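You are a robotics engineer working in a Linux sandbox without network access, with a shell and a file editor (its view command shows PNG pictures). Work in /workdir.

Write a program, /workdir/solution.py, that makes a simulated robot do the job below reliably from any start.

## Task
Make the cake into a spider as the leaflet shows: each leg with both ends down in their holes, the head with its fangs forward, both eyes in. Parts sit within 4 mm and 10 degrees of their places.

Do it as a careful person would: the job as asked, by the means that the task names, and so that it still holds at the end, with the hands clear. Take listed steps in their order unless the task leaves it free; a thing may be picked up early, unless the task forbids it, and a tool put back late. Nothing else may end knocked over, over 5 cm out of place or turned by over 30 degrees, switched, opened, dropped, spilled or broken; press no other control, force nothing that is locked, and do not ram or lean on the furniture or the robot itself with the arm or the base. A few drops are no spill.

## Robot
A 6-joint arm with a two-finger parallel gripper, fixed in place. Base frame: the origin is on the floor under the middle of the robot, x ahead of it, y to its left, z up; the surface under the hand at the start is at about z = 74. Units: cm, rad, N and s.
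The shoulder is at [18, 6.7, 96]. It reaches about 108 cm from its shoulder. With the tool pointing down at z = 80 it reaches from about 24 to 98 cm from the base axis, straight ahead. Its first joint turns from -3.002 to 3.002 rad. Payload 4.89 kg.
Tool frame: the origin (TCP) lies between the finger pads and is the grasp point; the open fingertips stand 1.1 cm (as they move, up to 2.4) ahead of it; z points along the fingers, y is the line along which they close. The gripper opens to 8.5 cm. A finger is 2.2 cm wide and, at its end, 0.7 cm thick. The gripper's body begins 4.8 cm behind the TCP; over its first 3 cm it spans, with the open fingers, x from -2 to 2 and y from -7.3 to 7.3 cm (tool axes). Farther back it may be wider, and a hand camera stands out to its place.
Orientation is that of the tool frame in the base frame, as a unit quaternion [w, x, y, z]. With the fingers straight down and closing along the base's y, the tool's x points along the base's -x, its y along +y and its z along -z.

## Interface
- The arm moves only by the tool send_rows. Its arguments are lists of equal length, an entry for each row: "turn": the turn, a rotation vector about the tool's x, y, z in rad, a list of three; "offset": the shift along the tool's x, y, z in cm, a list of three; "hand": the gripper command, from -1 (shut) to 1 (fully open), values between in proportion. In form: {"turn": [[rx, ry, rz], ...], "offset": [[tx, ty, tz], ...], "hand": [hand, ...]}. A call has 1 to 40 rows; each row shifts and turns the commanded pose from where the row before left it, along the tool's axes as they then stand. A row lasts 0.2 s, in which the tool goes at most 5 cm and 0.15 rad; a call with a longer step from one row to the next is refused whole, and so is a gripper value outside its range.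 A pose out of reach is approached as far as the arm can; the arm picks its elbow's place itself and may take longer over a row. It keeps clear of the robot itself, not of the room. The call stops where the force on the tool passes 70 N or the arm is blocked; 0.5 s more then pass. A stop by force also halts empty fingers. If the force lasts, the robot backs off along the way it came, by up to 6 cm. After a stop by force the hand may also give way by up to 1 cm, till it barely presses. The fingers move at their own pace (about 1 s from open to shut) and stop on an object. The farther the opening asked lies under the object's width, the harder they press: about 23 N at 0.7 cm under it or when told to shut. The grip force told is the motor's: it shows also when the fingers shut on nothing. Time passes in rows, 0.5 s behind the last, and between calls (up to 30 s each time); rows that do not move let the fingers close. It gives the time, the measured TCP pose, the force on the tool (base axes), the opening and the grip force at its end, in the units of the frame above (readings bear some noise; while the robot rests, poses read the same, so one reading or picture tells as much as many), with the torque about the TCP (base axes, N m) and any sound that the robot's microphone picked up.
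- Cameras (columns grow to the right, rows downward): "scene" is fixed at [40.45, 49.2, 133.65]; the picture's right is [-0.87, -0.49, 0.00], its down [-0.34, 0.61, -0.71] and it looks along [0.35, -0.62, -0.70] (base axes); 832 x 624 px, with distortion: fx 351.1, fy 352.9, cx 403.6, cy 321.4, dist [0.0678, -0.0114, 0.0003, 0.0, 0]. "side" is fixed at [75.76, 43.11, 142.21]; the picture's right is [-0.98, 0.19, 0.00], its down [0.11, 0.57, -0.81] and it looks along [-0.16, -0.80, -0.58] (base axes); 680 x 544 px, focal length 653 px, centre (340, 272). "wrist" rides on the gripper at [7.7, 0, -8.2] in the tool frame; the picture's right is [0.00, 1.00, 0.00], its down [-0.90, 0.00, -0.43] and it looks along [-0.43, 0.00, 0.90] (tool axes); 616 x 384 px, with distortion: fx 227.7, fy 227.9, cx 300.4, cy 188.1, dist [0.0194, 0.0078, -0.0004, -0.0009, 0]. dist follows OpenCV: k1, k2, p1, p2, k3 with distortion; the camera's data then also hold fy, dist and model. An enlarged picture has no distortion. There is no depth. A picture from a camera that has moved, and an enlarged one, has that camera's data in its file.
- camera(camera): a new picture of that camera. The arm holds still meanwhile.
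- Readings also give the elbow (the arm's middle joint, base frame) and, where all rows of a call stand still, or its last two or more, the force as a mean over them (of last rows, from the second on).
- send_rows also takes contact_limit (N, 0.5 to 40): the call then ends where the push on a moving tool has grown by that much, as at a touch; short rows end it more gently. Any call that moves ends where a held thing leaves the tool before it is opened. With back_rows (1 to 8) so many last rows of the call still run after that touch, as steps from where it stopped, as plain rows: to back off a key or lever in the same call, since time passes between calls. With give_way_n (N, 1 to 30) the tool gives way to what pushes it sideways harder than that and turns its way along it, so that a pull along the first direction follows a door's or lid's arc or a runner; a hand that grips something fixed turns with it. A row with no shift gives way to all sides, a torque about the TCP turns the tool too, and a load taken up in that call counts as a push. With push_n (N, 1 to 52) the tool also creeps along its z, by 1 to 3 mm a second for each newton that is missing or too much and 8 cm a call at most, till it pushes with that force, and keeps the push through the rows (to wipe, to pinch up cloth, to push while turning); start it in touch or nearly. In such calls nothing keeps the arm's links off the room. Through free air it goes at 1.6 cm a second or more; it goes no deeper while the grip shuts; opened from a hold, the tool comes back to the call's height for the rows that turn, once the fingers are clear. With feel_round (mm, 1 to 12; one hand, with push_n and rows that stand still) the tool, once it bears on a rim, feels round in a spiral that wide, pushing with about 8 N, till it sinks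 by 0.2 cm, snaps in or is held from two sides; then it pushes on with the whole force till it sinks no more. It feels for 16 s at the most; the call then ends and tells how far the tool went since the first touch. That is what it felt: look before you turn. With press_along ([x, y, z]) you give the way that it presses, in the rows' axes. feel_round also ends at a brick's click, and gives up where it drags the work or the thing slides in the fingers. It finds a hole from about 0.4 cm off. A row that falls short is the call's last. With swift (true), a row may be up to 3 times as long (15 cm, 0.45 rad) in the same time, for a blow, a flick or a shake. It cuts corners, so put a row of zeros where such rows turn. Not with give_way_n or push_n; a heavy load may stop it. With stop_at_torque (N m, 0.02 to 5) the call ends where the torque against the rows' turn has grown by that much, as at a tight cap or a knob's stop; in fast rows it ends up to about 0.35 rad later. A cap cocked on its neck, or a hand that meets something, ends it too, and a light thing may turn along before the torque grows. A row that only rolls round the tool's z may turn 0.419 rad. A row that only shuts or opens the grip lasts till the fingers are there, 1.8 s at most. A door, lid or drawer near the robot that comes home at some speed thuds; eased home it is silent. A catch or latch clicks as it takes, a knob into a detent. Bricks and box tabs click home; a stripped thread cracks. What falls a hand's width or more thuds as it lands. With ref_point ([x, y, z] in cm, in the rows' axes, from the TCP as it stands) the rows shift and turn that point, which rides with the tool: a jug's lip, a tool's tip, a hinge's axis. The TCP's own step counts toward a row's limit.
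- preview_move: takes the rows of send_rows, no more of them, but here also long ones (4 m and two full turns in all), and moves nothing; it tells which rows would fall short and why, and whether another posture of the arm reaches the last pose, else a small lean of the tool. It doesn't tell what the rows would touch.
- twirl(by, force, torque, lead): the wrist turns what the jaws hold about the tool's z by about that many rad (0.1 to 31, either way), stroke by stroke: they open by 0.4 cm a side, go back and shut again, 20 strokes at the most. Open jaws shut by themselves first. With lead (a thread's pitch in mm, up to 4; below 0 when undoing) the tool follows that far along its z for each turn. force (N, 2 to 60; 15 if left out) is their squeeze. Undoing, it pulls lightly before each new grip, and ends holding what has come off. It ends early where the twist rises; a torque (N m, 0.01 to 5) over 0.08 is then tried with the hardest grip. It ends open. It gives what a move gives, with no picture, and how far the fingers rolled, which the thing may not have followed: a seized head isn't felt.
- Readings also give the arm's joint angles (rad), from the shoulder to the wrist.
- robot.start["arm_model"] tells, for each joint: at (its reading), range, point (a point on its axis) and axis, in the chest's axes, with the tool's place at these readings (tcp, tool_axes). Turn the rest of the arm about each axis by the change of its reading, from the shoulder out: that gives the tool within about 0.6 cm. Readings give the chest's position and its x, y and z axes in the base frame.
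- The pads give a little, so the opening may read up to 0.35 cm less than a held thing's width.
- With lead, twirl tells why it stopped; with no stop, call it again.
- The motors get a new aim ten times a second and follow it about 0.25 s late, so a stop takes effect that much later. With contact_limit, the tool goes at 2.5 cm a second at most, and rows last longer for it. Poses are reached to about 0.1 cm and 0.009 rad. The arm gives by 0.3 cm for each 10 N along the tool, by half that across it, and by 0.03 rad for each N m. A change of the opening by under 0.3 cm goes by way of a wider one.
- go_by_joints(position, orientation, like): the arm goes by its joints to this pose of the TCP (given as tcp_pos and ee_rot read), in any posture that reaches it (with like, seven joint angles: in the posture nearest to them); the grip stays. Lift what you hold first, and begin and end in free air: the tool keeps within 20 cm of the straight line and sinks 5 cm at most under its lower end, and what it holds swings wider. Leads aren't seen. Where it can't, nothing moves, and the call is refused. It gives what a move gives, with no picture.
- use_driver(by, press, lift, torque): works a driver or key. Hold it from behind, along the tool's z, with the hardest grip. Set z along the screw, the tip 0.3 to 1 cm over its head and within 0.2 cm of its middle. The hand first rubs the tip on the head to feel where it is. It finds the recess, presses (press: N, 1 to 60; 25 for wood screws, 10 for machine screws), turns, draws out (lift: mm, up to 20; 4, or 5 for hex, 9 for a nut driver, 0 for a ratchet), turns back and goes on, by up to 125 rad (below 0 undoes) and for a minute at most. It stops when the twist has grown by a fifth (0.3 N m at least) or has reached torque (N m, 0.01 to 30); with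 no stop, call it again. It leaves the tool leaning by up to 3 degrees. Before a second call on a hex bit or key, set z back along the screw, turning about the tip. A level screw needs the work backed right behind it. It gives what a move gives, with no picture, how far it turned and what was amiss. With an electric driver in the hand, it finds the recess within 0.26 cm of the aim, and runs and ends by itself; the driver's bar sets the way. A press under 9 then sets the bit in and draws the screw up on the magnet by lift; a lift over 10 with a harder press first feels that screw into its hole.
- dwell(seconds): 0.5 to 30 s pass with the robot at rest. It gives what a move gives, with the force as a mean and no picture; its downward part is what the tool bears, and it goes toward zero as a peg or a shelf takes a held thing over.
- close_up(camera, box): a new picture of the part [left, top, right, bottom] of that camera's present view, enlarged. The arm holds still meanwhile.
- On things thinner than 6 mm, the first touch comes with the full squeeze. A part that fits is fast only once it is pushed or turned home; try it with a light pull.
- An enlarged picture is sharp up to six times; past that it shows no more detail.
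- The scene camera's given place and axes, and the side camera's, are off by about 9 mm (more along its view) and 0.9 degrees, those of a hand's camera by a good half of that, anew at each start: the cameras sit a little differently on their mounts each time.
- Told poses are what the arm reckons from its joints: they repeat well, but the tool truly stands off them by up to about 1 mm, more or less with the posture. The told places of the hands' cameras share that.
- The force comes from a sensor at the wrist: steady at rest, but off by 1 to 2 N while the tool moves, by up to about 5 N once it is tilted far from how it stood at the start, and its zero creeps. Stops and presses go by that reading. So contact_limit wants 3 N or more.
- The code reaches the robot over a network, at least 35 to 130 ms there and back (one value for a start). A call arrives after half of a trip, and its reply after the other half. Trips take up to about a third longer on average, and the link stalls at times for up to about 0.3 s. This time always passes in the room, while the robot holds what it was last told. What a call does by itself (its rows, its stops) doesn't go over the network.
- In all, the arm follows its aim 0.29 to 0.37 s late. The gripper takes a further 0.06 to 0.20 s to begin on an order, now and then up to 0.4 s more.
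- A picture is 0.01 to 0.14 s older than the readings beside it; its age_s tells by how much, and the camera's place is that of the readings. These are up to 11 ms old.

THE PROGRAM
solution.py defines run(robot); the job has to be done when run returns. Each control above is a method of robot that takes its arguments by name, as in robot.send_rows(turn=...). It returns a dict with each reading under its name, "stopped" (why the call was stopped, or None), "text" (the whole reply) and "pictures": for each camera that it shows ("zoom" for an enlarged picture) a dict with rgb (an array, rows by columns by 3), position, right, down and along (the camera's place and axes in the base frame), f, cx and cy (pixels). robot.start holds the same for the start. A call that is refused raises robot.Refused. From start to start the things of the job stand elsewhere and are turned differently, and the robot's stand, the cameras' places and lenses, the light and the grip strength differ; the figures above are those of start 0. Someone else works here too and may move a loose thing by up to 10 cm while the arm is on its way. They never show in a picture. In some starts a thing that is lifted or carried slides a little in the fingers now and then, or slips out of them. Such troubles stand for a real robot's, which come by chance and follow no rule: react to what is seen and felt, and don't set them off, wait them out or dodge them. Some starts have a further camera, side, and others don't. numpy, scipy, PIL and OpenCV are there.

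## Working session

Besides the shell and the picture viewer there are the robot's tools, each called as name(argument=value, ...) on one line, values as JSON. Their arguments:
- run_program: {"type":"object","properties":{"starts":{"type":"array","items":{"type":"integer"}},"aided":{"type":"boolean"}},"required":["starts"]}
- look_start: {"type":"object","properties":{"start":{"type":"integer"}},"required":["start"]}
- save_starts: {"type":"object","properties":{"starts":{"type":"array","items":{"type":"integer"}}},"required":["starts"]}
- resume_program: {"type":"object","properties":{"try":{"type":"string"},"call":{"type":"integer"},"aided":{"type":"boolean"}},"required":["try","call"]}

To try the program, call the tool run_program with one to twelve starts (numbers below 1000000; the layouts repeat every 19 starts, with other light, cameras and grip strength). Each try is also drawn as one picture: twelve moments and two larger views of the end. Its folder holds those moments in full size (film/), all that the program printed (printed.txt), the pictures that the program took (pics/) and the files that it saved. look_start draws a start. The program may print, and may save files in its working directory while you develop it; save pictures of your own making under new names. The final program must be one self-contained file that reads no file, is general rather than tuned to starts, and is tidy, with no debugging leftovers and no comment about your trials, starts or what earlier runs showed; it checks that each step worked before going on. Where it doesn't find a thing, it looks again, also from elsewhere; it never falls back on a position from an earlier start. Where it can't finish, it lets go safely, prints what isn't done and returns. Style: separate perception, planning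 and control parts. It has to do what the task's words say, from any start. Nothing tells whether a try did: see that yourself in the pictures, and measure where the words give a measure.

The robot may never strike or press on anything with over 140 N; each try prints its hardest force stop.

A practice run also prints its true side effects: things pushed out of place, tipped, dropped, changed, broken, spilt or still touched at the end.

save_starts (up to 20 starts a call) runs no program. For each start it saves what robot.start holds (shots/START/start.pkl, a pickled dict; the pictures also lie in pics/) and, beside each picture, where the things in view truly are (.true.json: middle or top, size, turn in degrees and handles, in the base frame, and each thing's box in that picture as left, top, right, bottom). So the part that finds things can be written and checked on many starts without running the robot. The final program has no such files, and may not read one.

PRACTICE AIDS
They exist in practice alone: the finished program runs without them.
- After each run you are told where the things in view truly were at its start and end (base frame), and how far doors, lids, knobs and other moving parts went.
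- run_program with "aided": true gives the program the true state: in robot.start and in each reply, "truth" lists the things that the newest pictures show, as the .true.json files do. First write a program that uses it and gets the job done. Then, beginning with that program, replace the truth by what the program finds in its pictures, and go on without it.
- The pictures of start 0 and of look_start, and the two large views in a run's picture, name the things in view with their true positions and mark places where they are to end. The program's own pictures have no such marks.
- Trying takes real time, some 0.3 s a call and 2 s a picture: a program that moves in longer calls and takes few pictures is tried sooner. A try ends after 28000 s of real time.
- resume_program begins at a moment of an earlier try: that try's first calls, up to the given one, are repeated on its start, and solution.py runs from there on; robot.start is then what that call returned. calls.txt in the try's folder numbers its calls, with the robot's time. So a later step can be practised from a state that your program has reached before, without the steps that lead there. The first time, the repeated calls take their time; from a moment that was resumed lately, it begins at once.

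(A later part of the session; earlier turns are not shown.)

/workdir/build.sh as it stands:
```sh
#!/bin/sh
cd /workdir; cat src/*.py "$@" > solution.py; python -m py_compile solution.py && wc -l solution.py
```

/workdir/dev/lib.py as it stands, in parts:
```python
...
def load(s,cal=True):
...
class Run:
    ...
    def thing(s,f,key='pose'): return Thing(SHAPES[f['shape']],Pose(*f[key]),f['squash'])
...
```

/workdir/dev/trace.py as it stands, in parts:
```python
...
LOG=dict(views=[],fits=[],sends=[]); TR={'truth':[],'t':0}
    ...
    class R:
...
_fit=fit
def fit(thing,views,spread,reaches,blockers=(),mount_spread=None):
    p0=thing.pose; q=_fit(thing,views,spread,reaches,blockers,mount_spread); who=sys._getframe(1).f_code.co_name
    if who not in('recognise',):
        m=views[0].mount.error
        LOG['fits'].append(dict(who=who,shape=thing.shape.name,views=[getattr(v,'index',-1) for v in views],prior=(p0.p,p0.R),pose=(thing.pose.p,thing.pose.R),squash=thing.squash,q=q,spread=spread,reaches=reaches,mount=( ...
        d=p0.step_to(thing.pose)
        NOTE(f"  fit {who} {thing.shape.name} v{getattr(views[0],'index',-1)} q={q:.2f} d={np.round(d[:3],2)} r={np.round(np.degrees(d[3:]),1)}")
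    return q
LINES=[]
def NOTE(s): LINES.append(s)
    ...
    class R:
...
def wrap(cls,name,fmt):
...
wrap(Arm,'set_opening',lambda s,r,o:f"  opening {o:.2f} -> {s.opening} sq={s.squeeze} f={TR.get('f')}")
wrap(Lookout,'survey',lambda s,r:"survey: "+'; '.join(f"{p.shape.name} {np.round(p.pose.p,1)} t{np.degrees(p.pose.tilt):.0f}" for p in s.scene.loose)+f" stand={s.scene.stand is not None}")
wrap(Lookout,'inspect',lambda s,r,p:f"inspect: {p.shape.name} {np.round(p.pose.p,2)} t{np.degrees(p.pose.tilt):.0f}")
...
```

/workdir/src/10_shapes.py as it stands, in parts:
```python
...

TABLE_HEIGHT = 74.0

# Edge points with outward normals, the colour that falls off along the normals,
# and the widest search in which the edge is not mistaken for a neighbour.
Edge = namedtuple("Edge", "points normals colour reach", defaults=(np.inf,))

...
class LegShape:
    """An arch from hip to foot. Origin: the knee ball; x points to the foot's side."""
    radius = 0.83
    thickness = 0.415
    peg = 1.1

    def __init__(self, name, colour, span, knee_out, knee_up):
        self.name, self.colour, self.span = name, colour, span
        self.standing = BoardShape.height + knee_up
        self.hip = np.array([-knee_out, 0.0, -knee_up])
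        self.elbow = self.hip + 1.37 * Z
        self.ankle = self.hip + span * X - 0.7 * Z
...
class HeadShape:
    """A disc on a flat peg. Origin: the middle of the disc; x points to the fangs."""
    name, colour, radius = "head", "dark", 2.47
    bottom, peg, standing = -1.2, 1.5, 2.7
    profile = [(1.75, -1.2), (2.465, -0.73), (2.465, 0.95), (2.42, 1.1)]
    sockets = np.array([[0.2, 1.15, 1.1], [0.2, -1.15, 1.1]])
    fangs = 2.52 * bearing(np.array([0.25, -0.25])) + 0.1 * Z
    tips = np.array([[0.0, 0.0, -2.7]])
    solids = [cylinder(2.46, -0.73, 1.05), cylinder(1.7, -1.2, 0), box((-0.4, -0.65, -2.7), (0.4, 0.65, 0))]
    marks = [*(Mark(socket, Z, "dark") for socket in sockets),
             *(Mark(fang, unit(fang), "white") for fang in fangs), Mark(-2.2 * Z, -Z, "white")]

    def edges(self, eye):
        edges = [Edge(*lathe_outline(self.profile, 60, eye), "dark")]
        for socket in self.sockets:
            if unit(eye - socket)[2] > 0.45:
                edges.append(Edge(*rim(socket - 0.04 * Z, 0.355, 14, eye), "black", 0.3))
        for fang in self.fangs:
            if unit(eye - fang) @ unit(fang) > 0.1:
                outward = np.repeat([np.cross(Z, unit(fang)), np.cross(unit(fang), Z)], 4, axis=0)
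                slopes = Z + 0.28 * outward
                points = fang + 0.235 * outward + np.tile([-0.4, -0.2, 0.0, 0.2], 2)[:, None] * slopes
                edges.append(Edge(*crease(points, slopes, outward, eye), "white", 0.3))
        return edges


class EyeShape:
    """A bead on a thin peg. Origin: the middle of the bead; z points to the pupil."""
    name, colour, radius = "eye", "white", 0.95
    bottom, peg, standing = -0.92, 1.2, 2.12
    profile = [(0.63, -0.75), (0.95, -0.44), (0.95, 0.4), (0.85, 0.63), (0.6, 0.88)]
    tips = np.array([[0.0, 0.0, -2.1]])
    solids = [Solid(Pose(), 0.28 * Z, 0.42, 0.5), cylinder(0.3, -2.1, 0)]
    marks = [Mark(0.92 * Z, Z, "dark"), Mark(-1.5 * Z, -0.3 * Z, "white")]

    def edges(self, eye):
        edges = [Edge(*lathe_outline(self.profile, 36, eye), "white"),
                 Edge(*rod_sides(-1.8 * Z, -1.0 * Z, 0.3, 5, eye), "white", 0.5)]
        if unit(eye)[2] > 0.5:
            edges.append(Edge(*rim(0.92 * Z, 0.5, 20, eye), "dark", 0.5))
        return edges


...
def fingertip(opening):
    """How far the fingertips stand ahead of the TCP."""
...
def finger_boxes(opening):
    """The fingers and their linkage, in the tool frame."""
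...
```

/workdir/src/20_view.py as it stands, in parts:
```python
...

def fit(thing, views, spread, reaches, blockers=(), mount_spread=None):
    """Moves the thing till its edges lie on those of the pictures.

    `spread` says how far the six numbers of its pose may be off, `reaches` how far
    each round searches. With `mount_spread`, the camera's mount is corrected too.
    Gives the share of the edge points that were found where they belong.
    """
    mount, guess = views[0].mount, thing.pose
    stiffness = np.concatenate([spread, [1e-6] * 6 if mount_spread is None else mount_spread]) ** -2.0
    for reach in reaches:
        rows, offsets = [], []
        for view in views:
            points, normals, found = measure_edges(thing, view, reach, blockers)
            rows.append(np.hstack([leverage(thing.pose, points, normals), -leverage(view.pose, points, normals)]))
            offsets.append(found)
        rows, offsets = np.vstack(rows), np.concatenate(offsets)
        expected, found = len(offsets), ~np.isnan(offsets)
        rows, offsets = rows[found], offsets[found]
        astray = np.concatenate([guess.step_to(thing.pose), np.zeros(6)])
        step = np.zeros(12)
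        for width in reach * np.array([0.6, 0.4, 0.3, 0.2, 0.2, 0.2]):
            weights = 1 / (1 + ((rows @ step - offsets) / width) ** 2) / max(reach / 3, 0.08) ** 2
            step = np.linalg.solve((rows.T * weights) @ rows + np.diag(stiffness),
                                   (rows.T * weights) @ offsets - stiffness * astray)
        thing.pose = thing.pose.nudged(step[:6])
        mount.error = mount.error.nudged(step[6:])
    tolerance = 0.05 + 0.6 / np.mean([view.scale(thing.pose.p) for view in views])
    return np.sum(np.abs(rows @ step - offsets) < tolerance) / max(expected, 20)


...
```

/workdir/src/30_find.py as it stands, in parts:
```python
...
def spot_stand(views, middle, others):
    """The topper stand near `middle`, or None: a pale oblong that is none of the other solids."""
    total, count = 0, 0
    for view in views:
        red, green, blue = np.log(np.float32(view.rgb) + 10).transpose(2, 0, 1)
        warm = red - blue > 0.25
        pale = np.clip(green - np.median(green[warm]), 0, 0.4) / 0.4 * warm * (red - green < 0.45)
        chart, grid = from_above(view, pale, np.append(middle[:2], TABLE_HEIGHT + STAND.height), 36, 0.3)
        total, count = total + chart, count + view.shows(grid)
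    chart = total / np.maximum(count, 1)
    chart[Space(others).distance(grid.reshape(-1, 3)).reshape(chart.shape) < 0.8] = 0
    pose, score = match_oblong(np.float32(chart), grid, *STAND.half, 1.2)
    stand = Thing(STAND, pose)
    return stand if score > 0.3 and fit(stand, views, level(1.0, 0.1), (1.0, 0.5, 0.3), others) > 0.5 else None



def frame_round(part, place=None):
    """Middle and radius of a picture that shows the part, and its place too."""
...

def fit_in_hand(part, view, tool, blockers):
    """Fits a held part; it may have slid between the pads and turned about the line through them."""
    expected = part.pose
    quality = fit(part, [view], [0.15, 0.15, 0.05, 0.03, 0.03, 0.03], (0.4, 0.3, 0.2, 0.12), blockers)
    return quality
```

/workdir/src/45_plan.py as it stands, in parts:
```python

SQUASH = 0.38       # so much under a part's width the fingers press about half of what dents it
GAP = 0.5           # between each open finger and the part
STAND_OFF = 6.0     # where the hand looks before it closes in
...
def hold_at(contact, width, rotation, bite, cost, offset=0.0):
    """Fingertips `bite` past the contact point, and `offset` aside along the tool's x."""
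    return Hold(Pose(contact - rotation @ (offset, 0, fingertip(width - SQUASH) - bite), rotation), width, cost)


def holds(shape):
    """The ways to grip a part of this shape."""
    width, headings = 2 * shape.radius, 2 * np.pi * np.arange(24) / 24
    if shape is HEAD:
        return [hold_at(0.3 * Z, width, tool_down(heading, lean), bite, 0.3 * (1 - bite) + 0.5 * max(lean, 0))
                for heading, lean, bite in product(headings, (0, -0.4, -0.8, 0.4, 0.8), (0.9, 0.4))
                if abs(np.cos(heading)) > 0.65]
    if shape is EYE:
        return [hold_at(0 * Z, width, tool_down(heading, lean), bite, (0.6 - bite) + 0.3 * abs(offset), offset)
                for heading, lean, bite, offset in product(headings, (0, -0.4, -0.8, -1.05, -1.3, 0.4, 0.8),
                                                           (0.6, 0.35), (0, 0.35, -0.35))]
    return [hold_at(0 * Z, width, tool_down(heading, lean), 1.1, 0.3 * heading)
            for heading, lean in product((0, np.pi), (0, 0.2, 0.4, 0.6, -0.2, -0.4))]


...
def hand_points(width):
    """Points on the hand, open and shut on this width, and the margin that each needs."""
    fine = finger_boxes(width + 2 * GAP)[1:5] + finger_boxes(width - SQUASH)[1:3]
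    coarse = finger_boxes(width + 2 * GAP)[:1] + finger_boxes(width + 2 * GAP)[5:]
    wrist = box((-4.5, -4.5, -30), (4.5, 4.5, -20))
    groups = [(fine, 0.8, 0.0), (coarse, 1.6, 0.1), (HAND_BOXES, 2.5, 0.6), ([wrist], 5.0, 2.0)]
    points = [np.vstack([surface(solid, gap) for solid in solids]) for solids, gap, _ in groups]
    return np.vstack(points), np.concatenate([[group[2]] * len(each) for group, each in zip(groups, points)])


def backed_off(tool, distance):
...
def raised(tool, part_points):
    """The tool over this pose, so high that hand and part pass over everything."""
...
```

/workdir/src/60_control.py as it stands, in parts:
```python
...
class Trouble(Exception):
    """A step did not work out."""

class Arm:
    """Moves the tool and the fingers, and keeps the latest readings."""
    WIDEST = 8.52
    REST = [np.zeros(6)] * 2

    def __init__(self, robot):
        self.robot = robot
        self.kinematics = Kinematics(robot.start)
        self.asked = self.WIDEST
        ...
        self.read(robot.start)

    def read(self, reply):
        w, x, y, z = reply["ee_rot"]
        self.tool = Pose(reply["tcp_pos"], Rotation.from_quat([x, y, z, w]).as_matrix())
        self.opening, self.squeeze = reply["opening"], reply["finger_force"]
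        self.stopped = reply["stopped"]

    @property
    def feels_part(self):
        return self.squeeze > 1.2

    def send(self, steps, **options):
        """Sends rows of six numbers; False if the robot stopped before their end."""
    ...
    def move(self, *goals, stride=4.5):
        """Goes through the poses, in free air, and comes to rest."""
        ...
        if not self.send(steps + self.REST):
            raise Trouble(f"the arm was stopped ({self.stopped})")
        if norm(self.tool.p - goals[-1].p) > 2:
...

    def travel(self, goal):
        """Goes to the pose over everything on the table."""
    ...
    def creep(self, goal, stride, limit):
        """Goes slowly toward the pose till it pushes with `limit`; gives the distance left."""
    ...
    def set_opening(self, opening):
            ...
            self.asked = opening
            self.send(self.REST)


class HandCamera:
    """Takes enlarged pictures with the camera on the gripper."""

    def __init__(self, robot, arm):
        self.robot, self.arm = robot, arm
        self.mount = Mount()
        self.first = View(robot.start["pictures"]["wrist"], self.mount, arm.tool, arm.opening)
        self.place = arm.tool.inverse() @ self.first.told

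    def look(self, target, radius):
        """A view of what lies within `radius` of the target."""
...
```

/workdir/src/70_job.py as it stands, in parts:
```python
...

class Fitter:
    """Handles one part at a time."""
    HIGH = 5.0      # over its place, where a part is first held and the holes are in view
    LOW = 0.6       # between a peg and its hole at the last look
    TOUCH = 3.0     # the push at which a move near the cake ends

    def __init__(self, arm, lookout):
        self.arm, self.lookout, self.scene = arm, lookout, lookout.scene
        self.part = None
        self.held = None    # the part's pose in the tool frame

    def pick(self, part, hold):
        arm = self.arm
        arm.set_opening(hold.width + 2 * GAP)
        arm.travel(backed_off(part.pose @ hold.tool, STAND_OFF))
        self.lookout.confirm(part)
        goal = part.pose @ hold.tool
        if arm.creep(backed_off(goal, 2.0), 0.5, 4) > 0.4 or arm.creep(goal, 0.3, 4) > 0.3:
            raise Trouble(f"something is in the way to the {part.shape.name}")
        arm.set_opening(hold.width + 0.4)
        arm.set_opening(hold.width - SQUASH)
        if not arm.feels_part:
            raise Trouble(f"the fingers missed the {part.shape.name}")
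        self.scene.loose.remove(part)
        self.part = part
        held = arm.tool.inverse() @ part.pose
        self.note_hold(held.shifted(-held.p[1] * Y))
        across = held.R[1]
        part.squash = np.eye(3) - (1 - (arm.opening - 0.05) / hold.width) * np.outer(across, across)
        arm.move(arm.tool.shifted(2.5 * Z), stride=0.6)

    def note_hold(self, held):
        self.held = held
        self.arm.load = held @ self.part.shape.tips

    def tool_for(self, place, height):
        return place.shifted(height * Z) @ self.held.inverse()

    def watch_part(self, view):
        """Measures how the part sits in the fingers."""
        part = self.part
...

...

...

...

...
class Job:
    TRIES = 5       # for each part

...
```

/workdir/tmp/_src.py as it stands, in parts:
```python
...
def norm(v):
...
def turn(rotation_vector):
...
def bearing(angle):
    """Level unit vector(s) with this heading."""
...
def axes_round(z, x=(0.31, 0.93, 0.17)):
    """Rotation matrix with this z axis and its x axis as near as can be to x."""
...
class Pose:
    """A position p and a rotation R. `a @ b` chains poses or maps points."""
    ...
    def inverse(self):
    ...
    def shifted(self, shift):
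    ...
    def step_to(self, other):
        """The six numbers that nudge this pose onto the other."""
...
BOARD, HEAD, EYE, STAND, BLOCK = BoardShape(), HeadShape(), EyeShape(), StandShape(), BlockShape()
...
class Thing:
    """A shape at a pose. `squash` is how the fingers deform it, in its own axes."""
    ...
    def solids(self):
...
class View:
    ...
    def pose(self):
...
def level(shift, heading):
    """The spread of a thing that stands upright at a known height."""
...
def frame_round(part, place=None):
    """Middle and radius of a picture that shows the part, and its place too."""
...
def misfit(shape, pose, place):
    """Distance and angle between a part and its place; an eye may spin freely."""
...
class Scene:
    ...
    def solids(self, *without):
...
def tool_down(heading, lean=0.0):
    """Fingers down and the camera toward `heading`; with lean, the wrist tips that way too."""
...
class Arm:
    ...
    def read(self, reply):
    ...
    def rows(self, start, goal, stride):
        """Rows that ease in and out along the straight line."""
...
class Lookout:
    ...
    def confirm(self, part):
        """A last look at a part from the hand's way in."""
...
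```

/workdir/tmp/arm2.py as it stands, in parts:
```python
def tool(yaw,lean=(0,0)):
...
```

```bash
cd /workdir && cat runs/018_start*/grip.txt | grep -v '^plain\|^small\|^half\|^full\|^shut\|^d\.\|^up' | cut -c1-700; python - <<'E'
import re
def sub(f,a,b,n=1):
    s=open(f).read(); assert s.count(a)>=1,(f,a); open(f,'w').write(s.replace(a,b) if n==0 else s.replace(a,b,n))
# shapes: grip openings
sub('src/10_shapes.py','''    radius = 0.83
    thickness''','''    radius, grip = 0.83, 1.57
    thickness''')
sub('src/10_shapes.py','name, colour, radius = "head", "dark", 2.47','name, colour, radius, grip = "head", "dark", 2.47, 4.66')
sub('src/10_shapes.py','name, colour, radius = "eye", "white", 0.95','name, colour, radius, grip = "eye", "white", 0.95, 1.795')
sub('src/10_shapes.py','''TABLE_HEIGHT = 74.0
''','''TABLE_HEIGHT = 74.0

# A part's `grip` is the opening that holds it lightly: the parts are soft, and the
# gripper crushes them when it is asked to close much farther.
''')
# fit with axes
sub('src/20_view.py','''def fit(thing, views, spread, reaches, blockers=(), mount_spread=None):
    """Moves the thing till its edges lie on those of the pictures.

    `spread` says how far the six numbers of its pose may be off, `reaches` how far
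    each round searches. With `mount_spread`, the camera's mount is corrected too.
    Gives the share of the edge points that were found where they belong.
    """
    mount, guess = views[0].mount, thing.pose
    stiffness = np.concatenate([spread, [1e-6] * 6 if mount_spread is None else mount_spread]) ** -2.0
''','''def fit(thing, views, spread, reaches, blockers=(), mount_spread=None, axes=None):
    """Moves the thing till its edges lie on those of the pictures.

    `spread` says how far its pose may be off along and about its own axes, or these
    `axes`; `reaches` how far each round searches. With `mount_spread`, the camera's mount
    is corrected too. Gives the share of the edge points that were found where they belong.
    """
    mount, guess = views[0].mount, thing.pose
    stiffness = np.diag(np.concatenate([spread, [1e-6] * 6 if mount_spread is None else mount_spread]) ** -2.0)
    if axes is not None:
        change = np.kron(np.eye(4), axes.T @ guess.R)
        stiffness = change.T @ stiffness @ change
''')
sub('src/20_view.py','''@ rows + np.diag(stiffness),
                                   (rows.T * weights) @ offsets - stiffness * astray)''','''@ rows + stiffness,
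                                   (rows.T * weights) @ offsets - stiffness @ astray)''')
s=open('src/30_find.py').read()
s=s[:s.index('def fit_in_hand')]+'''def fit_in_hand(part, view, tool, blockers):
    """Fits a held part; it may have slid between the pads and swung about the line through them."""
    across = tool.R[:, 1]
    axes = axes_round(Z - across * across[2], np.cross(across, Z))
    reaches, expected, fits = (0.4, 0.3, 0.2, 0.12), part.pose, []
    for slide, swing in product((0, -0.5, 0.5, -1.0, 1.0), (0, -0.1, 0.1, -0.2, 0.2, -0.35, 0.35, -0.55, 0.55)):
        part.pose = Pose(expected.p + slide * axes[:, 2], turn(swing * across) @ expected.R)
        quality = fit(part, [view], [0.08, 0.1, 0.2, 0.03, 0.08, 0.03], reaches, blockers, axes=axes)
        step = expected.step_to(part.pose)
        fits.append((quality - 0.04 * norm(step[:3]) - 0.1 * norm(step[3:]), part.pose))
        if fits[0][0] > 0.9:
            break
    quality, part.pose = max(fits, key=lambda pair: pair[0])
    return quality
'''
open('src/30_find.py','w').write(s.replace('else None\n\n\n\ndef','else None\n\n\ndef'))
sub('src/45_plan.py','''SQUASH = 0.38       # so much under a part's width the fingers press about half of what dents it
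''','')
sub('src/45_plan.py','fingertip(width - SQUASH)','fingertip(width)')
sub('src/45_plan.py','finger_boxes(width - SQUASH)','finger_boxes(width - 0.1)')
sub('src/45_plan.py','''    return [hold_at(0 * Z, width, tool_down(heading, lean), 1.1, 0.3 * heading)
            for heading, lean in product((0, np.pi), (0, 0.2, 0.4, 0.6, -0.2, -0.4))]''','''    # Leaning out over the foot gives the camera the best view of it.
    return [hold_at(0 * Z, width, tool_down(heading, lean), 1.1, 0.8 * heading + 2 * abs(lean - 0.45))
            for heading, lean in product((0, np.pi), (0, 0.15, 0.3, 0.45, -0.2, -0.4))]''')
E
python dev/t_plan.py
```

```text
head bite [0.         0.         1.58357548]: -0.05:b2' 4.96/0.50/1.1; 0:b2 5.0/0.25/1.2; 0.05:b7 4.91/0.45/1.4; 0.09:b-2 4.84/0.72/1.6; 0.09:b-2 4.84/0.60/1.3; 0.13:b2 4.8/0.53/2.0!; 0.18:b7 4.84/0.60/2.1!; 0.18:b7 4.76/0.53/2.2!; 0.23:b2 4.68/1.10/1.6; 0.28:b2 4.72/1.20/1.2; 0.28:b-2 4.63/1.45/1.4;  weigh [0.8, -0.2, 0.0] [0.3, 0.1, -1.0] [0.8, 0.4, -0.5] 1.07
eye bite [0.         0.         1.84616394]: -0.05:b3' 1.92/0.08/1.2; 0:b3 1.92/0.10/1.1; 0.03:b3 1.92/0.08/1.2; 0.06:b3 1.81/0.10/1.3; 0.09:b3 1.81/0.03/1.1; 0.09:b3 1.81/0.05/1.2; 0.09:b3 1.81/0.05/1.2; 0.12:b3 1.81/0.05/1.4; 0.12:b3 1.81/0.05/1.2; 0.12:b3 1.81/0.05/1.4; 0.15:b3 1.72/0.05/1.1; 0.15:b3 1.72/0.05/1.3;  weigh [0.7, 0.1, 0.1] [0.1, -0.2, -1.0] [0.3, 0.1, -1.6] 0.05
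eye bite [0.         0.         1.84616394]: -0.05:b-2' 1.88/0.00/1.3; 0:b-2 1.88/0.00/1.3; 0.03:b-2 1.88/0.00/1.2; 0.06:b-2 1.83/1.40/1.4; 0.09:b3 1.83/0.30/1.2; 0.09:b5 1.83/0.08/1.5; 0.09:b-6 1.83/0.03/1.4; 0.12:b-6 1.81/1.27/1.3; 0.12:b-2 1.83/1.05/1.4; 0.12:b3' 1.76/0.85/1.4; 0.15:b-2 1.83/1.20/1.4; 0.15:b3 1.76/1.05/1.3;  weigh [-0.2, 0.2, -0.6] [0.4, -0.2, -1.2] [0.8, -0.1, -0.5] 0.93plain: -1'>-1 -1>-1 -1>-2 -1>-2 -1>-3 -1>-3 -1>-3 -1>3 
head bite [0.         0.         1.58357548]: -0.05:b1' 5.0/0.20/1.2; 0:b4 5.0/0.25/1.3; 0.05:b4 4.93/0.50/1.3; 0.09:b-2 4.9/1.23/1.2; 0.09:b1 4.9/0.55/1.1; 0.13:b4 4.83/0.38/1.3; 0.18:b-2 4.76/0.98/1.3; 0.18:b1 4.79/0.57/1.5; 0.23:b4 4.76/1.20/1.3; 0.28:b-2 4.69/1.02/1.3; 0.28:b4 4.59/1.60/1.6;  weigh [0.6, 1.0, 1.3] [0.1, 0.5, -0.7] [0.0, 1.5, 0.2] 1.40
eye bite [0.         0.         1.84616394]: -0.05:b-1' 1.97/0.05/1.2; 0:b-1 1.87/0.05/1.1; 0.03:b-1 1.87/0.00/1.1; 0.06:b-1' 1.87/0.10/1.1; 0.09:b-1 1.8/0.53/1.6; 0.09:b-1 1.84/0.60/1.2; 0.09:b2 1.84/0.67/1.3; 0.12:b6 1.8/0.60/1.3; 0.12:b-1 1.8/0.42/1.3; 0.12:b2 1.84/0.67/1.2; 0.15:b2 1.8/0.95/1.3; 0.15:b-1 1.8/0.03/2.0!;  weigh [1.1, 0.6, 0.0] [0.2, 0.4, 0.2] [0.5, 0.6, -0.3] 0.05
eye bite [ 0.50836035 -0.50836035  1.70042959]: -0.05:b-1' 2.01/0.05/1.1; 0:b-1 1.87/0.10/1.2; 0.03:b-1 1.87/0.03/1.3; 0.06:b-1 1.87/0.05/1.4; 0.09:b-1 1.8/0.50/1.4; 0.09:b2 1.84/0.55/1.1; 0.09:b6 1.87/0.50/1.3; 0.12:b-1 1.8/0.62/1.2; 0.12:b-1 1.84/0.73/1.3; 0.12:b2 1.84/0.32/1.1; 0.15:b-4 1.8/0.65/1.3; 0.15:b-1 1.8/0.33/1.1;  weigh [0.2, 0.5, 0.9] [0.1, 0.6, -0.2] [0.1, 0.3, -0.2] 0.43
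0 11 8 True 5.7s 9/9:0.41c0.6 26/26:0.29c0.0 26/26:0.29c0.0 9/9:0.41c0.6 26/26:0.45c0.0 26/26:0.45c0.0 17/17:0.45c0.3 26/26:0.45c0.0 30/23h315:0.13c0.4 0/0h15:0.37c0.0(1.7s) 0/0h90:0.37c0.0(1.0s)
3 11 8 True 5.1s 26/26:0.28c0.0 9/9:0.41c0.6 26/26:0.32c0.0 9/9:0.41c0.6 26/26:0.45c0.0 26/26:0.45c0.0 26/26:0.45c0.0 26/26:0.45c0.0 1/0h315:0.45c0.0 0/0h15:0.37c0.0(1.5s) 0/0h90:0.37c0.0(0.8s)
4 11 8 True 6.0s 26/26:0.27c0.0 26/26:0.31c0.0 26/26:0.32c0.0 9/9:0.41c0.6 26/26:0.45c0.0 26/26:0.45c0.0 17/17:0.45c0.3 26/26:0.45c0.0 31/23h45:0.37c0.2 0/0h15:0.37c0.0(1.6s) 0/0h90:0.37c0.0(1.0s)
5 11 8 True 5.6s 9/9:0.41c0.6 26/26:0.30c0.0 9/9:0.41c0.6 9/9:0.41c0.6 17/17:0.45c0.3 26/26:0.45c0.0 26/26:0.45c0.0 26/26:0.45c0.0 1/0h315:0.45c0.0 0/0h0:0.37c0.0(1.7s) 23/23h75:0.35c0.4(5.2s)
7 11 8 True 5.2s 26/26:0.29c0.0 26/26:0.38c0.0 26/26:0.30c0.0 26/26:0.36c0.0 26/26:0.45c0.0 26/26:0.45c0.0 26/26:0.45c0.0 26/26:0.45c0.0 44/0h135:0.36c0.0 0/0h0:0.37c0.0(1.6s) 0/0h90:0.37c0.0(1.0s)
9 11 8 True 5.6s 26/26:0.31c0.0 26/26:0.32c0.0 26/26:0.29c0.0 26/26:0.35c0.0 26/26:0.45c0.0 26/26:0.45c0.0 26/26:0.45c0.0 26/26:0.45c0.0 1/0h45:0.45c0.0 0/0h30:0.37c0.0(1.6s) 0/0h90:0.37c0.0(0.9s)
10 11 8 True 6.0s 9/8:0.41c0.6 9/9:0.41c0.6 26/26:0.26c0.0 26/26:0.30c0.0 26/26:0.45c0.0 26/26:0.45c0.0 26/26:0.45c0.0 26/26:0.45c0.0 2/0h135:0.44c0.2 1/0h15:0.37c0.0(2.0s) 0/0h90:0.37c0.0(0.9s)
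11 11 8 True 5.5s 26/26:0.28c0.0 26/26:0.29c0.0 26/26:0.27c0.0 9/9:0.41c0.6 26/26:0.45c0.0 26/26:0.45c0.0 26/26:0.45c0.0 26/26:0.45c0.0 1/0h315:0.45c0.0 NONE 0/0h90:0.37c0.0(0.9s)
13 11 8 True 5.6s 26/26:0.32c0.0 26/26:0.35c0.0 26/26:0.28c0.0 26/26:0.30c0.0 26/26:0.45c0.0 26/26:0.45c0.0 26/26:0.45c0.0 26/26:0.45c0.0 0/0h45:0.45c0.0 0/0h15:0.37c0.0(1.9s) 0/0h90:0.37c0.0(1.1s)
14 11 8 True 5.6s 9/9:0.41c0.6 9/9:0.41c0.6 26/26:0.38c0.0 26/26:0.31c0.0 26/26:0.45c0.0 26/26:0.45c0.0 26/26:0.45c0.0 26/26:0.45c0.0 1/0h315:0.45c0.0 0/0h360:0.37c0.0(1.9s) 0/0h90:0.37c0.0(1.2s)
16 11 8 True 5.9s 26/26:0.27c0.0 26/26:0.30c0.0 9/9:0.41c0.6 26/26:0.31c0.0 26/26:0.45c0.0 26/26:0.45c0.0 26/26:0.45c0.0 26/26:0.45c0.0 1/0h45:0.45c0.0 0/0h30:0.37c0.0(1.9s) 0/0h90:0.37c0.0(0.8s)
17 11 8 True 5.5s 26/26:0.31c0.0 26/26:0.30c0.0 26/26:0.31c0.0 9/9:0.41c0.6 26/26:0.45c0.0 26/26:0.45c0.0 17/17:0.45c0.3 26/26:0.45c0.0 32/23h225:0.22c0.2 0/0h15:0.37c0.0(1.8s) 0/0h90:0.37c0.0(1.1s)
18 11 8 True 6.4s 26/26:0.28c0.0 26/26:0.32c0.0 26/26:0.29c0.0 9/9:0.41c0.6 26/26:0.45c0.0 26/26:0.45c0.0 26/26:0.45c0.0 26/26:0.45c0.0 30/23h135:0.45c0.2 0/0h15:0.37c0.0(1.9s) 0/0h90:0.37c0.0(0.9s)
```

```bash
cd /workdir && python - <<'E'
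def sub(f,a,b,n=1):
    s=open(f).read(); assert s.count(a)>=1,(f,a); open(f,'w').write(s.replace(a,b) if n==0 else s.replace(a,b,n))
sub('src/45_plan.py','2 * abs(lean - 0.45)','3 * abs(lean - 0.45)')
sub('src/60_control.py','''    @property
    def feels_part(self):
        return self.squeeze > 1.2

''','')
sub('src/60_control.py','''class Arm:''','''class Slip(Trouble):
    """The robot felt the held part go, and stopped."""


class Arm:''')
sub('src/60_control.py','''            raise Trouble(f"the arm was stopped ({self.stopped})")''','''            raise (Slip if "left the tool" in self.stopped else Trouble)(f"the arm was stopped ({self.stopped})")''')
sub('src/60_control.py','''            self.send(self.REST)

''','''            self.send(self.REST)

    def mean_squeeze(self):
        """The grip force, from several readings, as a light grip is hardly above their noise."""
        readings = []
        for _ in range(5):
            self.send(self.REST[:1])
            readings.append(self.squeeze)
        return np.mean(readings)

''')
s=open('src/70_job.py').read()
a=s.index('class Fitter:'); b=s.index('# =====',a)
new='''class Fitter:
    """Handles one part at a time."""
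    LOOK_HEIGHTS = (5.0, 3.0)   # over its place, where a part and its holes are measured
    TOUCH = 4.0                 # the push at which a move near the cake ends

    def __init__(self, arm, lookout):
        self.arm, self.lookout, self.scene = arm, lookout, lookout.scene
        self.part = None
        self.held = None    # the part's pose in the tool frame

    def pinch(self, shape):
        """Closes the fingers lightly; they land a little differently each time."""
        arm, width = self.arm, 2 * shape.radius
        for _ in range(4):
            arm.set_opening(shape.grip)
            if arm.mean_squeeze() > 0.25:
                return
            arm.set_opening(width + 0.55)
            arm.set_opening(width + 0.7)
        raise Trouble(f"the fingers missed the {shape.name}")

    def pick(self, part, hold):
        arm = self.arm
        arm.set_opening(hold.width + 2 * GAP)
        arm.travel(backed_off(part.pose @ hold.tool, STAND_OFF))
        self.lookout.confirm(part)
        goal = part.pose @ hold.tool
        if arm.creep(backed_off(goal, 2.0), 0.5, 4) > 0.4 or arm.creep(goal, 0.3, 4) > 0.3:
            raise Trouble(f"something is in the way to the {part.shape.name}")
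        self.pinch(part.shape)
        self.scene.loose.remove(part)
        self.part = part
        held = arm.tool.inverse() @ part.pose
        self.note_hold(held.shifted(-held.p[1] * Y))
        across = held.R[1]
        part.squash = np.eye(3) - (1 - part.shape.grip / hold.width) * np.outer(across, across)
        self.carry(arm.move, arm.tool.shifted(2.5 * Z), stride=0.6)
        self.watch_part()

    def note_hold(self, held):
        self.held = held
        self.arm.load = held @ self.part.shape.tips

    def tool_for(self, place, height):
        return place.shifted(height * Z) @ self.held.inverse()

    def carry(self, move, *goal, **options):
        """Makes the move; where the robot feels the part go, looks whether it is still there."""
        for _ in range(4):
            try:
                return move(*goal, **options)
            except Slip:
                self.watch_part()
        raise Trouble(f"the {self.part.shape.name} keeps slipping")

    def watch_part(self, place=None):
        """Measures how the part sits in the fingers; gives the view, which shows its place too."""
        part, arm = self.part, self.arm
        part.pose = arm.tool @ self.held
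        view = self.lookout.camera.look(*frame_round(part, place))
        if fit_in_hand(part, view, arm.tool, self.scene.solids()) < 0.5:
            raise Trouble(f"the {part.shape.name} is not in the fingers")
        self.note_hold(arm.tool.inverse() @ part.pose)
        return view

    def watch_place(self, view, seat, carrier):
        """Measures where the holes are, as seen from here; False if they are not where they were."""
        blockers = self.scene.solids(self.scene.carrier(seat)) + self.part.solids
        heading = 0.004 if carrier.shape is BOARD else 0.03
        return fit(carrier, [view], level(0.15, heading), (0.3, 0.2, 0.15, 0.1), blockers) > 0.45

    def hover(self, seat, spin):
        """Brings the part high over its holes; gives the thing that they are in, as seen from there."""
        for _ in range(3):
            carrier = Thing(self.scene.carrier(seat).shape, self.scene.carrier(seat).pose)
            place = carrier.pose @ seat.pose @ spin
            self.carry(self.arm.travel, raised(self.tool_for(place, self.LOOK_HEIGHTS[0]), self.arm.load))
            if self.watch_place(self.watch_part(place), seat, carrier):
                return carrier
            self.carry(self.lookout.refind_board)
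        raise Trouble(f"the place of the {seat.label} is not seen")

    def lower(self, place, depth):
        """Lowers the part's pegs by `depth` into the holes under this place; True if it then sits there."""
        arm = self.arm
        arm.creep(self.tool_for(place, depth + 0.25), 0.3, self.TOUCH)
        arm.creep(self.tool_for(place, -0.1), 0.2, self.TOUCH)
        self.watch_part(place)
        distance, angle = misfit(self.part.shape, self.part.pose, place)
        return distance < 0.35 and angle < 0.12

    def set_in(self, seat, spin):
        """Lowers the held part into its holes."""
        arm, carrier = self.arm, self.hover(seat, spin)
        for attempt in range(7):
            for height in self.LOOK_HEIGHTS[attempt > 0:]:
                place = carrier.pose @ seat.pose @ spin
                self.carry(arm.move, self.tool_for(place, height), stride=2.0)
                if not self.watch_place(self.watch_part(place), seat, carrier):
                    carrier = self.hover(seat, spin)
                    break
            else:
                aside = 0.15 * bearing(2.4 * attempt) * (attempt > 1)
                if self.lower((carrier.pose @ seat.pose @ spin).shifted(aside), seat.shape.peg - spin.p[2]):
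                    return
                self.carry(arm.move, arm.tool.shifted(2.5 * Z), stride=0.6)
        raise Trouble(f"the {seat.label} does not go in")

    def let_go(self):
        """Opens the fingers and draws the hand back."""
        arm = self.arm
        if self.part is not None:
            arm.set_opening(2 * (self.part.shape.radius + GAP))
            self.part.squash = np.eye(3)
        self.part, arm.load = None, arm.load[:0]
        arm.move(backed_off(arm.tool, 2.0), backed_off(arm.tool, STAND_OFF), stride=2.0)

    def transfer(self, part, seat, plan):
        self.pick(part, plan.hold)
        self.set_in(seat, plan.spin)
        self.let_go()
        part.pose = self.scene.place(seat) @ Pose(R=plan.spin.R)
        self.scene.fitted[seat.label] = part


'''
open('src/70_job.py','w').write(s[:a]+new+s[b:])
sub('src/70_job.py','TRIES = 5 ','TRIES = 3 ')
# trace: only last fit of fit_in_hand
sub('dev/trace.py',"if who not in('recognise',):","if who not in('recognise','fit_in_hand'):")
s=open('dev/trace.py').read()
s=s.replace("LINES=[]",'''_fih=fit_in_hand
def fit_in_hand(thing,view,tool,blockers):
    p0=thing.pose; q=_fih(thing,view,tool,blockers); m=view.mount.error
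    LOG['fits'].append(dict(who='fit_in_hand',shape=thing.shape.name,views=[view.index],prior=(p0.p,p0.R),pose=(thing.pose.p,thing.pose.R),squash=thing.squash,q=q,spread=None,reaches=(.12,),mount=(m.p,m.R),blockers=[(b.pose.p,b.pose.R,b.half,b.radius,b.fillet) for b in blockers]))
    d=p0.step_to(thing.pose)
    NOTE(f"  held {thing.shape.name} v{view.index} q={q:.2f} d={np.round(d[:3],2)} r={np.round(np.degrees(d[3:]),1)} z={thing.pose.p[2]:.2f}")
    return q
LINES=[]''')
s=s.replace("wrap(Lookout,'survey'","wrap(Arm,'mean_squeeze',lambda s,r:f\"  mean squeeze {r:.2f}\")\nwrap(Lookout,'survey'")
open('dev/trace.py','w').write(s)
E
./build.sh dev/trace.py
```

```text
1520 solution.py
```

run_program(starts=[1,2,5,9], aided=true)

```text
start 1: the program crashed; ended at 71 s after 39 calls; force stops 0; side effects: sp leg5 is still touched; picture: runs/019_start1/film.png
truly, at the start (base frame, cm): long chocolate leg middle [88.4, -5.4, 80.2], turned 128.0 degrees; short chocolate leg middle [85.2, -9.0, 79.6], turned 128.0 degrees; long chocolate leg middle [80.9, -11.3, 80.2], turned 128.0 degrees; short chocolate leg middle [77.6, -14.9, 79.6], turned 128.0 degrees; long chocolate leg middle [49.8, -55.6, 80.2], turned 138.0 degrees; short chocolate leg middle [47.2, -59.7, 79.6], turned 138.0 degrees; long chocolate leg middle [43.4, -62.7, 80.2], turned 138.0 degrees; short chocolate leg middle [40.8, -66.8, 79.6], turned 138.0 degrees; chocolate spider head middle [24.7, -49.9, 75.9], turned 23.0 degrees; sugar eye middle [33.2, -40.5, 75.5], turned -90.0 degrees; sugar eye middle [37.1, -75.8, 75.5], turned -53.0 degrees; cake board middle [61.0, -36.9, 78.4], turned -135.0 degrees; topper stand middle [33.3, -50.2, 75.1], turned -135.0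 degrees
truly, at the end (base frame, cm): long chocolate leg middle [88.4, -5.4, 80.2], turned 128.0 degrees; short chocolate leg middle [85.2, -9.0, 79.6], turned 128.0 degrees; long chocolate leg middle [80.9, -11.3, 80.2], turned 128.0 degrees; short chocolate leg middle [77.6, -14.9, 79.6], turned 128.0 degrees; long chocolate leg middle [49.8, -55.6, 80.2], turned 138.0 degrees; short chocolate leg middle [47.2, -59.6, 82.2], turned 138.0 degrees; long chocolate leg middle [43.4, -62.7, 80.2], turned 138.0 degrees; short chocolate leg middle [40.8, -66.8, 79.6], turned 138.0 degrees; chocolate spider head middle [24.7, -49.9, 75.9], turned 23.0 degrees; sugar eye middle [33.2, -40.5, 75.5], turned -90.0 degrees; sugar eye middle [37.1, -75.8, 75.5], turned -53.0 degrees; drying block middle [44.6, -60.6, 77.1], turned -132.0 degrees; topper stand middle [33.3, -50.2, 75.1], turned -135.0 degrees; cake board middle [61.0, -36.9, 78.4], turned -135.0 degrees; leaflet middle [77.2, -54.1, 87.3], turned -133.0 degrees
Traceback (most recent call last):
  File "solution.py", line 1517, in run
    try: _run(robot)
         ~~~~^^^^^^^
  File "solution.py", line 1446, in run
    job.work()
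    ~~~~~~~~^^
  File "solution.py", line 1430, in work
    self.fill(seat)
    ~~~~~~~~~^^^^^^
  File "solution.py", line 1421, in fill
    return self.fitter.transfer(part, seat, plan)
           ~~~~~~~~~~~~~~~~~~~~^^^^^^^^^^^^^^^^^^
  File "solution.py", line 1510, in transfer
    return _tr(self,part,seat,plan)
  File "solution.py", line 1384, in transfer
    self.pick(part, plan.hold)
    ~~~~~~~~~^^^^^^^^^^^^^^^^^
  File "solution.py", line 1303, in pick
    self.watch_part()
    ~~~~~~~~~~~~~~~^^
  File "solution.py", line 1326, in watch_part
    if fit_in_hand(part, view, arm.tool, self.scene.solids()) < 0.5:
       ~~~~~~~~~~~^^^^^^^^^^^^^^^^^^^^^^^^^^^^^^^^^^^^^^^^^^^
  File "solution.py", line 1477, in fit_in_hand
    p0=thing.pose; q=_fih(thing,view,tool,blockers); m=view.mount.error
                     ~~~~^^^^^^^^^^^^^^^^^^^^^^^^^^
  File "solution.py", line 704, in fit_in_hand
    quality = fit(part, [view], [0.08, 0.1, 0.2, 0.03, 0.08, 0.03], reaches, blockers, axes=axes)
TypeError: fit() got an unexpected keyword argument 'axes'

start 2: the program crashed; ended at 73 s after 39 calls; force stops 0; side effects: sp leg5 is still touched; picture: runs/019_start2/film.png
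truly, at the start (base frame, cm): long chocolate leg middle [84.8, 6.4, 80.2], turned 147.0 degrees; short chocolate leg middle [82.9, 1.9, 79.6], turned 147.0 degrees; long chocolate leg middle [79.6, -1.6, 80.2], turned 147.0 degrees; short chocolate leg middle [77.6, -6.1, 79.6], turned 147.0 degrees; long chocolate leg middle [46.0, -39.2, 80.2], turned 139.0 degrees; short chocolate leg middle [43.4, -43.3, 79.6], turned 139.0 degrees; long chocolate leg middle [39.7, -46.4, 80.2], turned 139.0 degrees; short chocolate leg middle [37.1, -50.6, 79.6], turned 139.0 degrees; chocolate spider head middle [37.2, -63.2, 75.9], turned 49.0 degrees; sugar eye middle [49.6, -50.5, 75.5], turned 143.0 degrees; sugar eye middle [26.7, -35.0, 75.5], turned 123.0 degrees; drying block middle [80.5, 0.6, 77.1], turned -123.0 degrees; cake board middle [61.0, -22.7, 78.4], turned -135.0 degrees; marker cap middle [88.9, 19.0, 74.5], turned 25.0 degrees
truly, at the end (base frame, cm): long chocolate leg middle [84.8, 6.4, 80.2], turned 147.0 degrees; short chocolate leg middle [82.9, 1.9, 79.6], turned 147.0 degrees; long chocolate leg middle [79.6, -1.6, 80.2], turned 147.0 degrees; short chocolate leg middle [77.6, -6.1, 79.6], turned 147.0 degrees; long chocolate leg middle [46.0, -39.2, 80.2], turned 139.0 degrees; short chocolate leg middle [43.4, -43.3, 82.1], turned 138.0 degrees; long chocolate leg middle [39.7, -46.4, 80.2], turned 139.0 degrees; short chocolate leg middle [37.1, -50.6, 79.6], turned 139.0 degrees; chocolate spider head middle [37.2, -63.2, 75.9], turned 49.0 degrees; sugar eye middle [49.6, -50.5, 75.5], turned 143.0 degrees; sugar eye middle [26.7, -35.0, 75.5], turned 123.0 degrees; drying block middle [40.9, -44.3, 77.1], turned -131.0 degrees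; topper stand middle [33.2, -36.0, 75.1], turned -135.0 degrees; cake board middle [61.0, -22.7, 78.4], turned -135.0 degrees; leaflet middle [80.1, -36.3, 87.3], turned -135.0 degrees
Traceback (most recent call last):
  File "solution.py", line 1517, in run
    try: _run(robot)
         ~~~~^^^^^^^
  File "solution.py", line 1446, in run
    job.work()
    ~~~~~~~~^^
  File "solution.py", line 1430, in work
    self.fill(seat)
    ~~~~~~~~~^^^^^^
  File "solution.py", line 1421, in fill
    return self.fitter.transfer(part, seat, plan)
           ~~~~~~~~~~~~~~~~~~~~^^^^^^^^^^^^^^^^^^
  File "solution.py", line 1510, in transfer
    return _tr(self,part,seat,plan)
  File "solution.py", line 1384, in transfer
    self.pick(part, plan.hold)
    ~~~~~~~~~^^^^^^^^^^^^^^^^^
  File "solution.py", line 1303, in pick
    self.watch_part()
    ~~~~~~~~~~~~~~~^^
  File "solution.py", line 1326, in watch_part
    if fit_in_hand(part, view, arm.tool, self.scene.solids()) < 0.5:
       ~~~~~~~~~~~^^^^^^^^^^^^^^^^^^^^^^^^^^^^^^^^^^^^^^^^^^^
  File "solution.py", line 1477, in fit_in_hand
    p0=thing.pose; q=_fih(thing,view,tool,blockers); m=view.mount.error
                     ~~~~^^^^^^^^^^^^^^^^^^^^^^^^^^
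  File "solution.py", line 704, in fit_in_hand
    quality = fit(part, [view], [0.08, 0.1, 0.2, 0.03, 0.08, 0.03], reaches, blockers, axes=axes)
TypeError: fit() got an unexpected keyword argument 'axes'

start 5: the program crashed; ended at 73 s after 39 calls; force stops 0; side effects: sp leg5 is still touched; picture: runs/019_start5/film.png
truly, at the start (base frame, cm): long chocolate leg middle [78.2, -25.0, 80.2], turned 172.0 degrees; short chocolate leg middle [78.3, -29.9, 79.6], turned 172.0 degrees; long chocolate leg middle [76.8, -34.5, 80.2], turned 172.0 degrees; short chocolate leg middle [76.9, -39.4, 79.6], turned 172.0 degrees; long chocolate leg middle [42.9, -68.3, 80.2], turned 140.0 degrees; short chocolate leg middle [40.4, -72.5, 79.6], turned 140.0 degrees; long chocolate leg middle [36.7, -75.6, 80.2], turned 140.0 degrees; short chocolate leg middle [34.3, -79.8, 79.6], turned 140.0 degrees; chocolate spider head middle [16.9, -74.9, 75.9], turned -162.0 degrees; sugar eye middle [23.7, -87.5, 75.5], turned -117.0 degrees; sugar eye middle [35.5, -59.8, 75.5], turned -15.0 degrees; topper stand middle [26.2, -64.3, 75.1], turned -135.0 degrees
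truly, at the end (base frame, cm): long chocolate leg middle [78.2, -25.0, 80.2], turned 172.0 degrees; short chocolate leg middle [78.3, -29.9, 79.6], turned 172.0 degrees; long chocolate leg middle [76.8, -34.5, 80.2], turned 172.0 degrees; short chocolate leg middle [76.9, -39.4, 79.6], turned 172.0 degrees; long chocolate leg middle [42.9, -68.3, 80.2], turned 140.0 degrees; short chocolate leg middle [40.5, -72.5, 82.1], turned 140.0 degrees; long chocolate leg middle [36.7, -75.7, 80.2], turned 140.0 degrees; short chocolate leg middle [34.3, -79.8, 79.6], turned 140.0 degrees; chocolate spider head middle [16.9, -74.9, 75.9], turned -162.0 degrees; sugar eye middle [23.7, -87.5, 75.5], turned -117.0 degrees; sugar eye middle [35.5, -59.8, 75.5], turned -15.0 degrees; drying block middle [37.9, -73.5, 77.1], turned -130.0 degrees; topper stand middle [26.2, -64.3, 75.1], turned -135.0 degrees; cake board middle [53.9, -51.0, 78.4], turned -135.0 degrees; leaflet middle [71.0, -68.1, 87.3], turned -135.0 degrees
Traceback (most recent call last):
  File "solution.py", line 1517, in run
    try: _run(robot)
         ~~~~^^^^^^^
  File "solution.py", line 1446, in run
    job.work()
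    ~~~~~~~~^^
  File "solution.py", line 1430, in work
    self.fill(seat)
    ~~~~~~~~~^^^^^^
  File "solution.py", line 1421, in fill
    return self.fitter.transfer(part, seat, plan)
           ~~~~~~~~~~~~~~~~~~~~^^^^^^^^^^^^^^^^^^
  File "solution.py", line 1510, in transfer
    return _tr(self,part,seat,plan)
  File "solution.py", line 1384, in transfer
    self.pick(part, plan.hold)
    ~~~~~~~~~^^^^^^^^^^^^^^^^^
  File "solution.py", line 1303, in pick
    self.watch_part()
    ~~~~~~~~~~~~~~~^^
  File "solution.py", line 1326, in watch_part
    if fit_in_hand(part, view, arm.tool, self.scene.solids()) < 0.5:
       ~~~~~~~~~~~^^^^^^^^^^^^^^^^^^^^^^^^^^^^^^^^^^^^^^^^^^^
  File "solution.py", line 1477, in fit_in_hand
    p0=thing.pose; q=_fih(thing,view,tool,blockers); m=view.mount.error
                     ~~~~^^^^^^^^^^^^^^^^^^^^^^^^^^
  File "solution.py", line 704, in fit_in_hand
    quality = fit(part, [view], [0.08, 0.1, 0.2, 0.03, 0.08, 0.03], reaches, blockers, axes=axes)
TypeError: fit() got an unexpected keyword argument 'axes'

start 9: the program crashed; ended at 70 s after 39 calls; force stops 0; side effects: sp leg5 is still touched; picture: runs/019_start9/film.png
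truly, at the start (base frame, cm): long chocolate leg middle [84.2, 6.8, 80.2], turned 144.0 degrees; short chocolate leg middle [82.0, 2.5, 79.6], turned 144.0 degrees; long chocolate leg middle [78.6, -0.9, 80.2], turned 144.0 degrees; short chocolate leg middle [76.4, -5.3, 79.6], turned 144.0 degrees; long chocolate leg middle [43.7, -42.9, 80.2], turned 138.0 degrees; short chocolate leg middle [41.1, -47.0, 79.6], turned 138.0 degrees; long chocolate leg middle [37.3, -50.0, 80.2], turned 138.0 degrees; short chocolate leg middle [34.6, -54.1, 79.6], turned 138.0 degrees; chocolate spider head middle [50.2, -57.9, 75.9], turned -173.0 degrees; sugar eye middle [33.9, -28.8, 75.5], turned 126.0 degrees; sugar eye middle [40.9, -60.7, 75.5], turned 25.0 degrees; cake board middle [61.0, -22.7, 78.4], turned -135.0 degrees; topper stand middle [33.2, -36.0, 75.1], turned -135.0 degrees; drying block middle [38.5, -47.9, 77.1], turned -132.0 degrees; leaflet middle [76.5, -40.9, 87.3], turned -137.0 degrees
truly, at the end (base frame, cm): long chocolate leg middle [84.2, 6.8, 80.2], turned 144.0 degrees; short chocolate leg middle [82.0, 2.5, 79.6], turned 144.0 degrees; long chocolate leg middle [78.6, -0.9, 80.2], turned 144.0 degrees; short chocolate leg middle [76.4, -5.3, 79.6], turned 144.0 degrees; long chocolate leg middle [43.7, -42.9, 80.2], turned 138.0 degrees; short chocolate leg middle [41.1, -46.9, 82.1], turned 138.0 degrees; long chocolate leg middle [37.2, -50.0, 80.2], turned 138.0 degrees; short chocolate leg middle [34.6, -54.1, 79.6], turned 138.0 degrees; chocolate spider head middle [50.2, -57.9, 75.9], turned -173.0 degrees; sugar eye middle [33.9, -28.8, 75.5], turned 126.0 degrees; sugar eye middle [40.9, -60.7, 75.5], turned 25.0 degrees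; drying block middle [38.5, -47.9, 77.1], turned -132.0 degrees; topper stand middle [33.2, -36.0, 75.1], turned -135.0 degrees; cake board middle [61.0, -22.7, 78.4], turned -135.0 degrees; leaflet middle [76.5, -40.9, 87.3], turned -137.0 degrees
Traceback (most recent call last):
  File "solution.py", line 1517, in run
    try: _run(robot)
         ~~~~^^^^^^^
  File "solution.py", line 1446, in run
    job.work()
    ~~~~~~~~^^
  File "solution.py", line 1430, in work
    self.fill(seat)
    ~~~~~~~~~^^^^^^
  File "solution.py", line 1421, in fill
    return self.fitter.transfer(part, seat, plan)
           ~~~~~~~~~~~~~~~~~~~~^^^^^^^^^^^^^^^^^^
  File "solution.py", line 1510, in transfer
    return _tr(self,part,seat,plan)
  File "solution.py", line 1384, in transfer
    self.pick(part, plan.hold)
    ~~~~~~~~~^^^^^^^^^^^^^^^^^
  File "solution.py", line 1303, in pick
    self.watch_part()
    ~~~~~~~~~~~~~~~^^
  File "solution.py", line 1326, in watch_part
    if fit_in_hand(part, view, arm.tool, self.scene.solids()) < 0.5:
       ~~~~~~~~~~~^^^^^^^^^^^^^^^^^^^^^^^^^^^^^^^^^^^^^^^^^^^
  File "solution.py", line 1477, in fit_in_hand
    p0=thing.pose; q=_fih(thing,view,tool,blockers); m=view.mount.error
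                     ~~~~^^^^^^^^^^^^^^^^^^^^^^^^^^
  File "solution.py", line 704, in fit_in_hand
    quality = fit(part, [view], [0.08, 0.1, 0.2, 0.03, 0.08, 0.03], reaches, blockers, axes=axes)
TypeError: fit() got an unexpected keyword argument 'axes'
```

```bash
cd /workdir && sed -i 's/^def fit(thing,views,spread,reaches,blockers=(),mount_spread=None):/def fit(thing,views,spread,reaches,blockers=(),mount_spread=None,**kw):/; s/q=_fit(thing,views,spread,reaches,blockers,mount_spread)/q=_fit(thing,views,spread,reaches,blockers,mount_spread,**kw)/' dev/trace.py && ./build.sh dev/trace.py && rm -rf runs/019_*
```

```text
1520 solution.py
```

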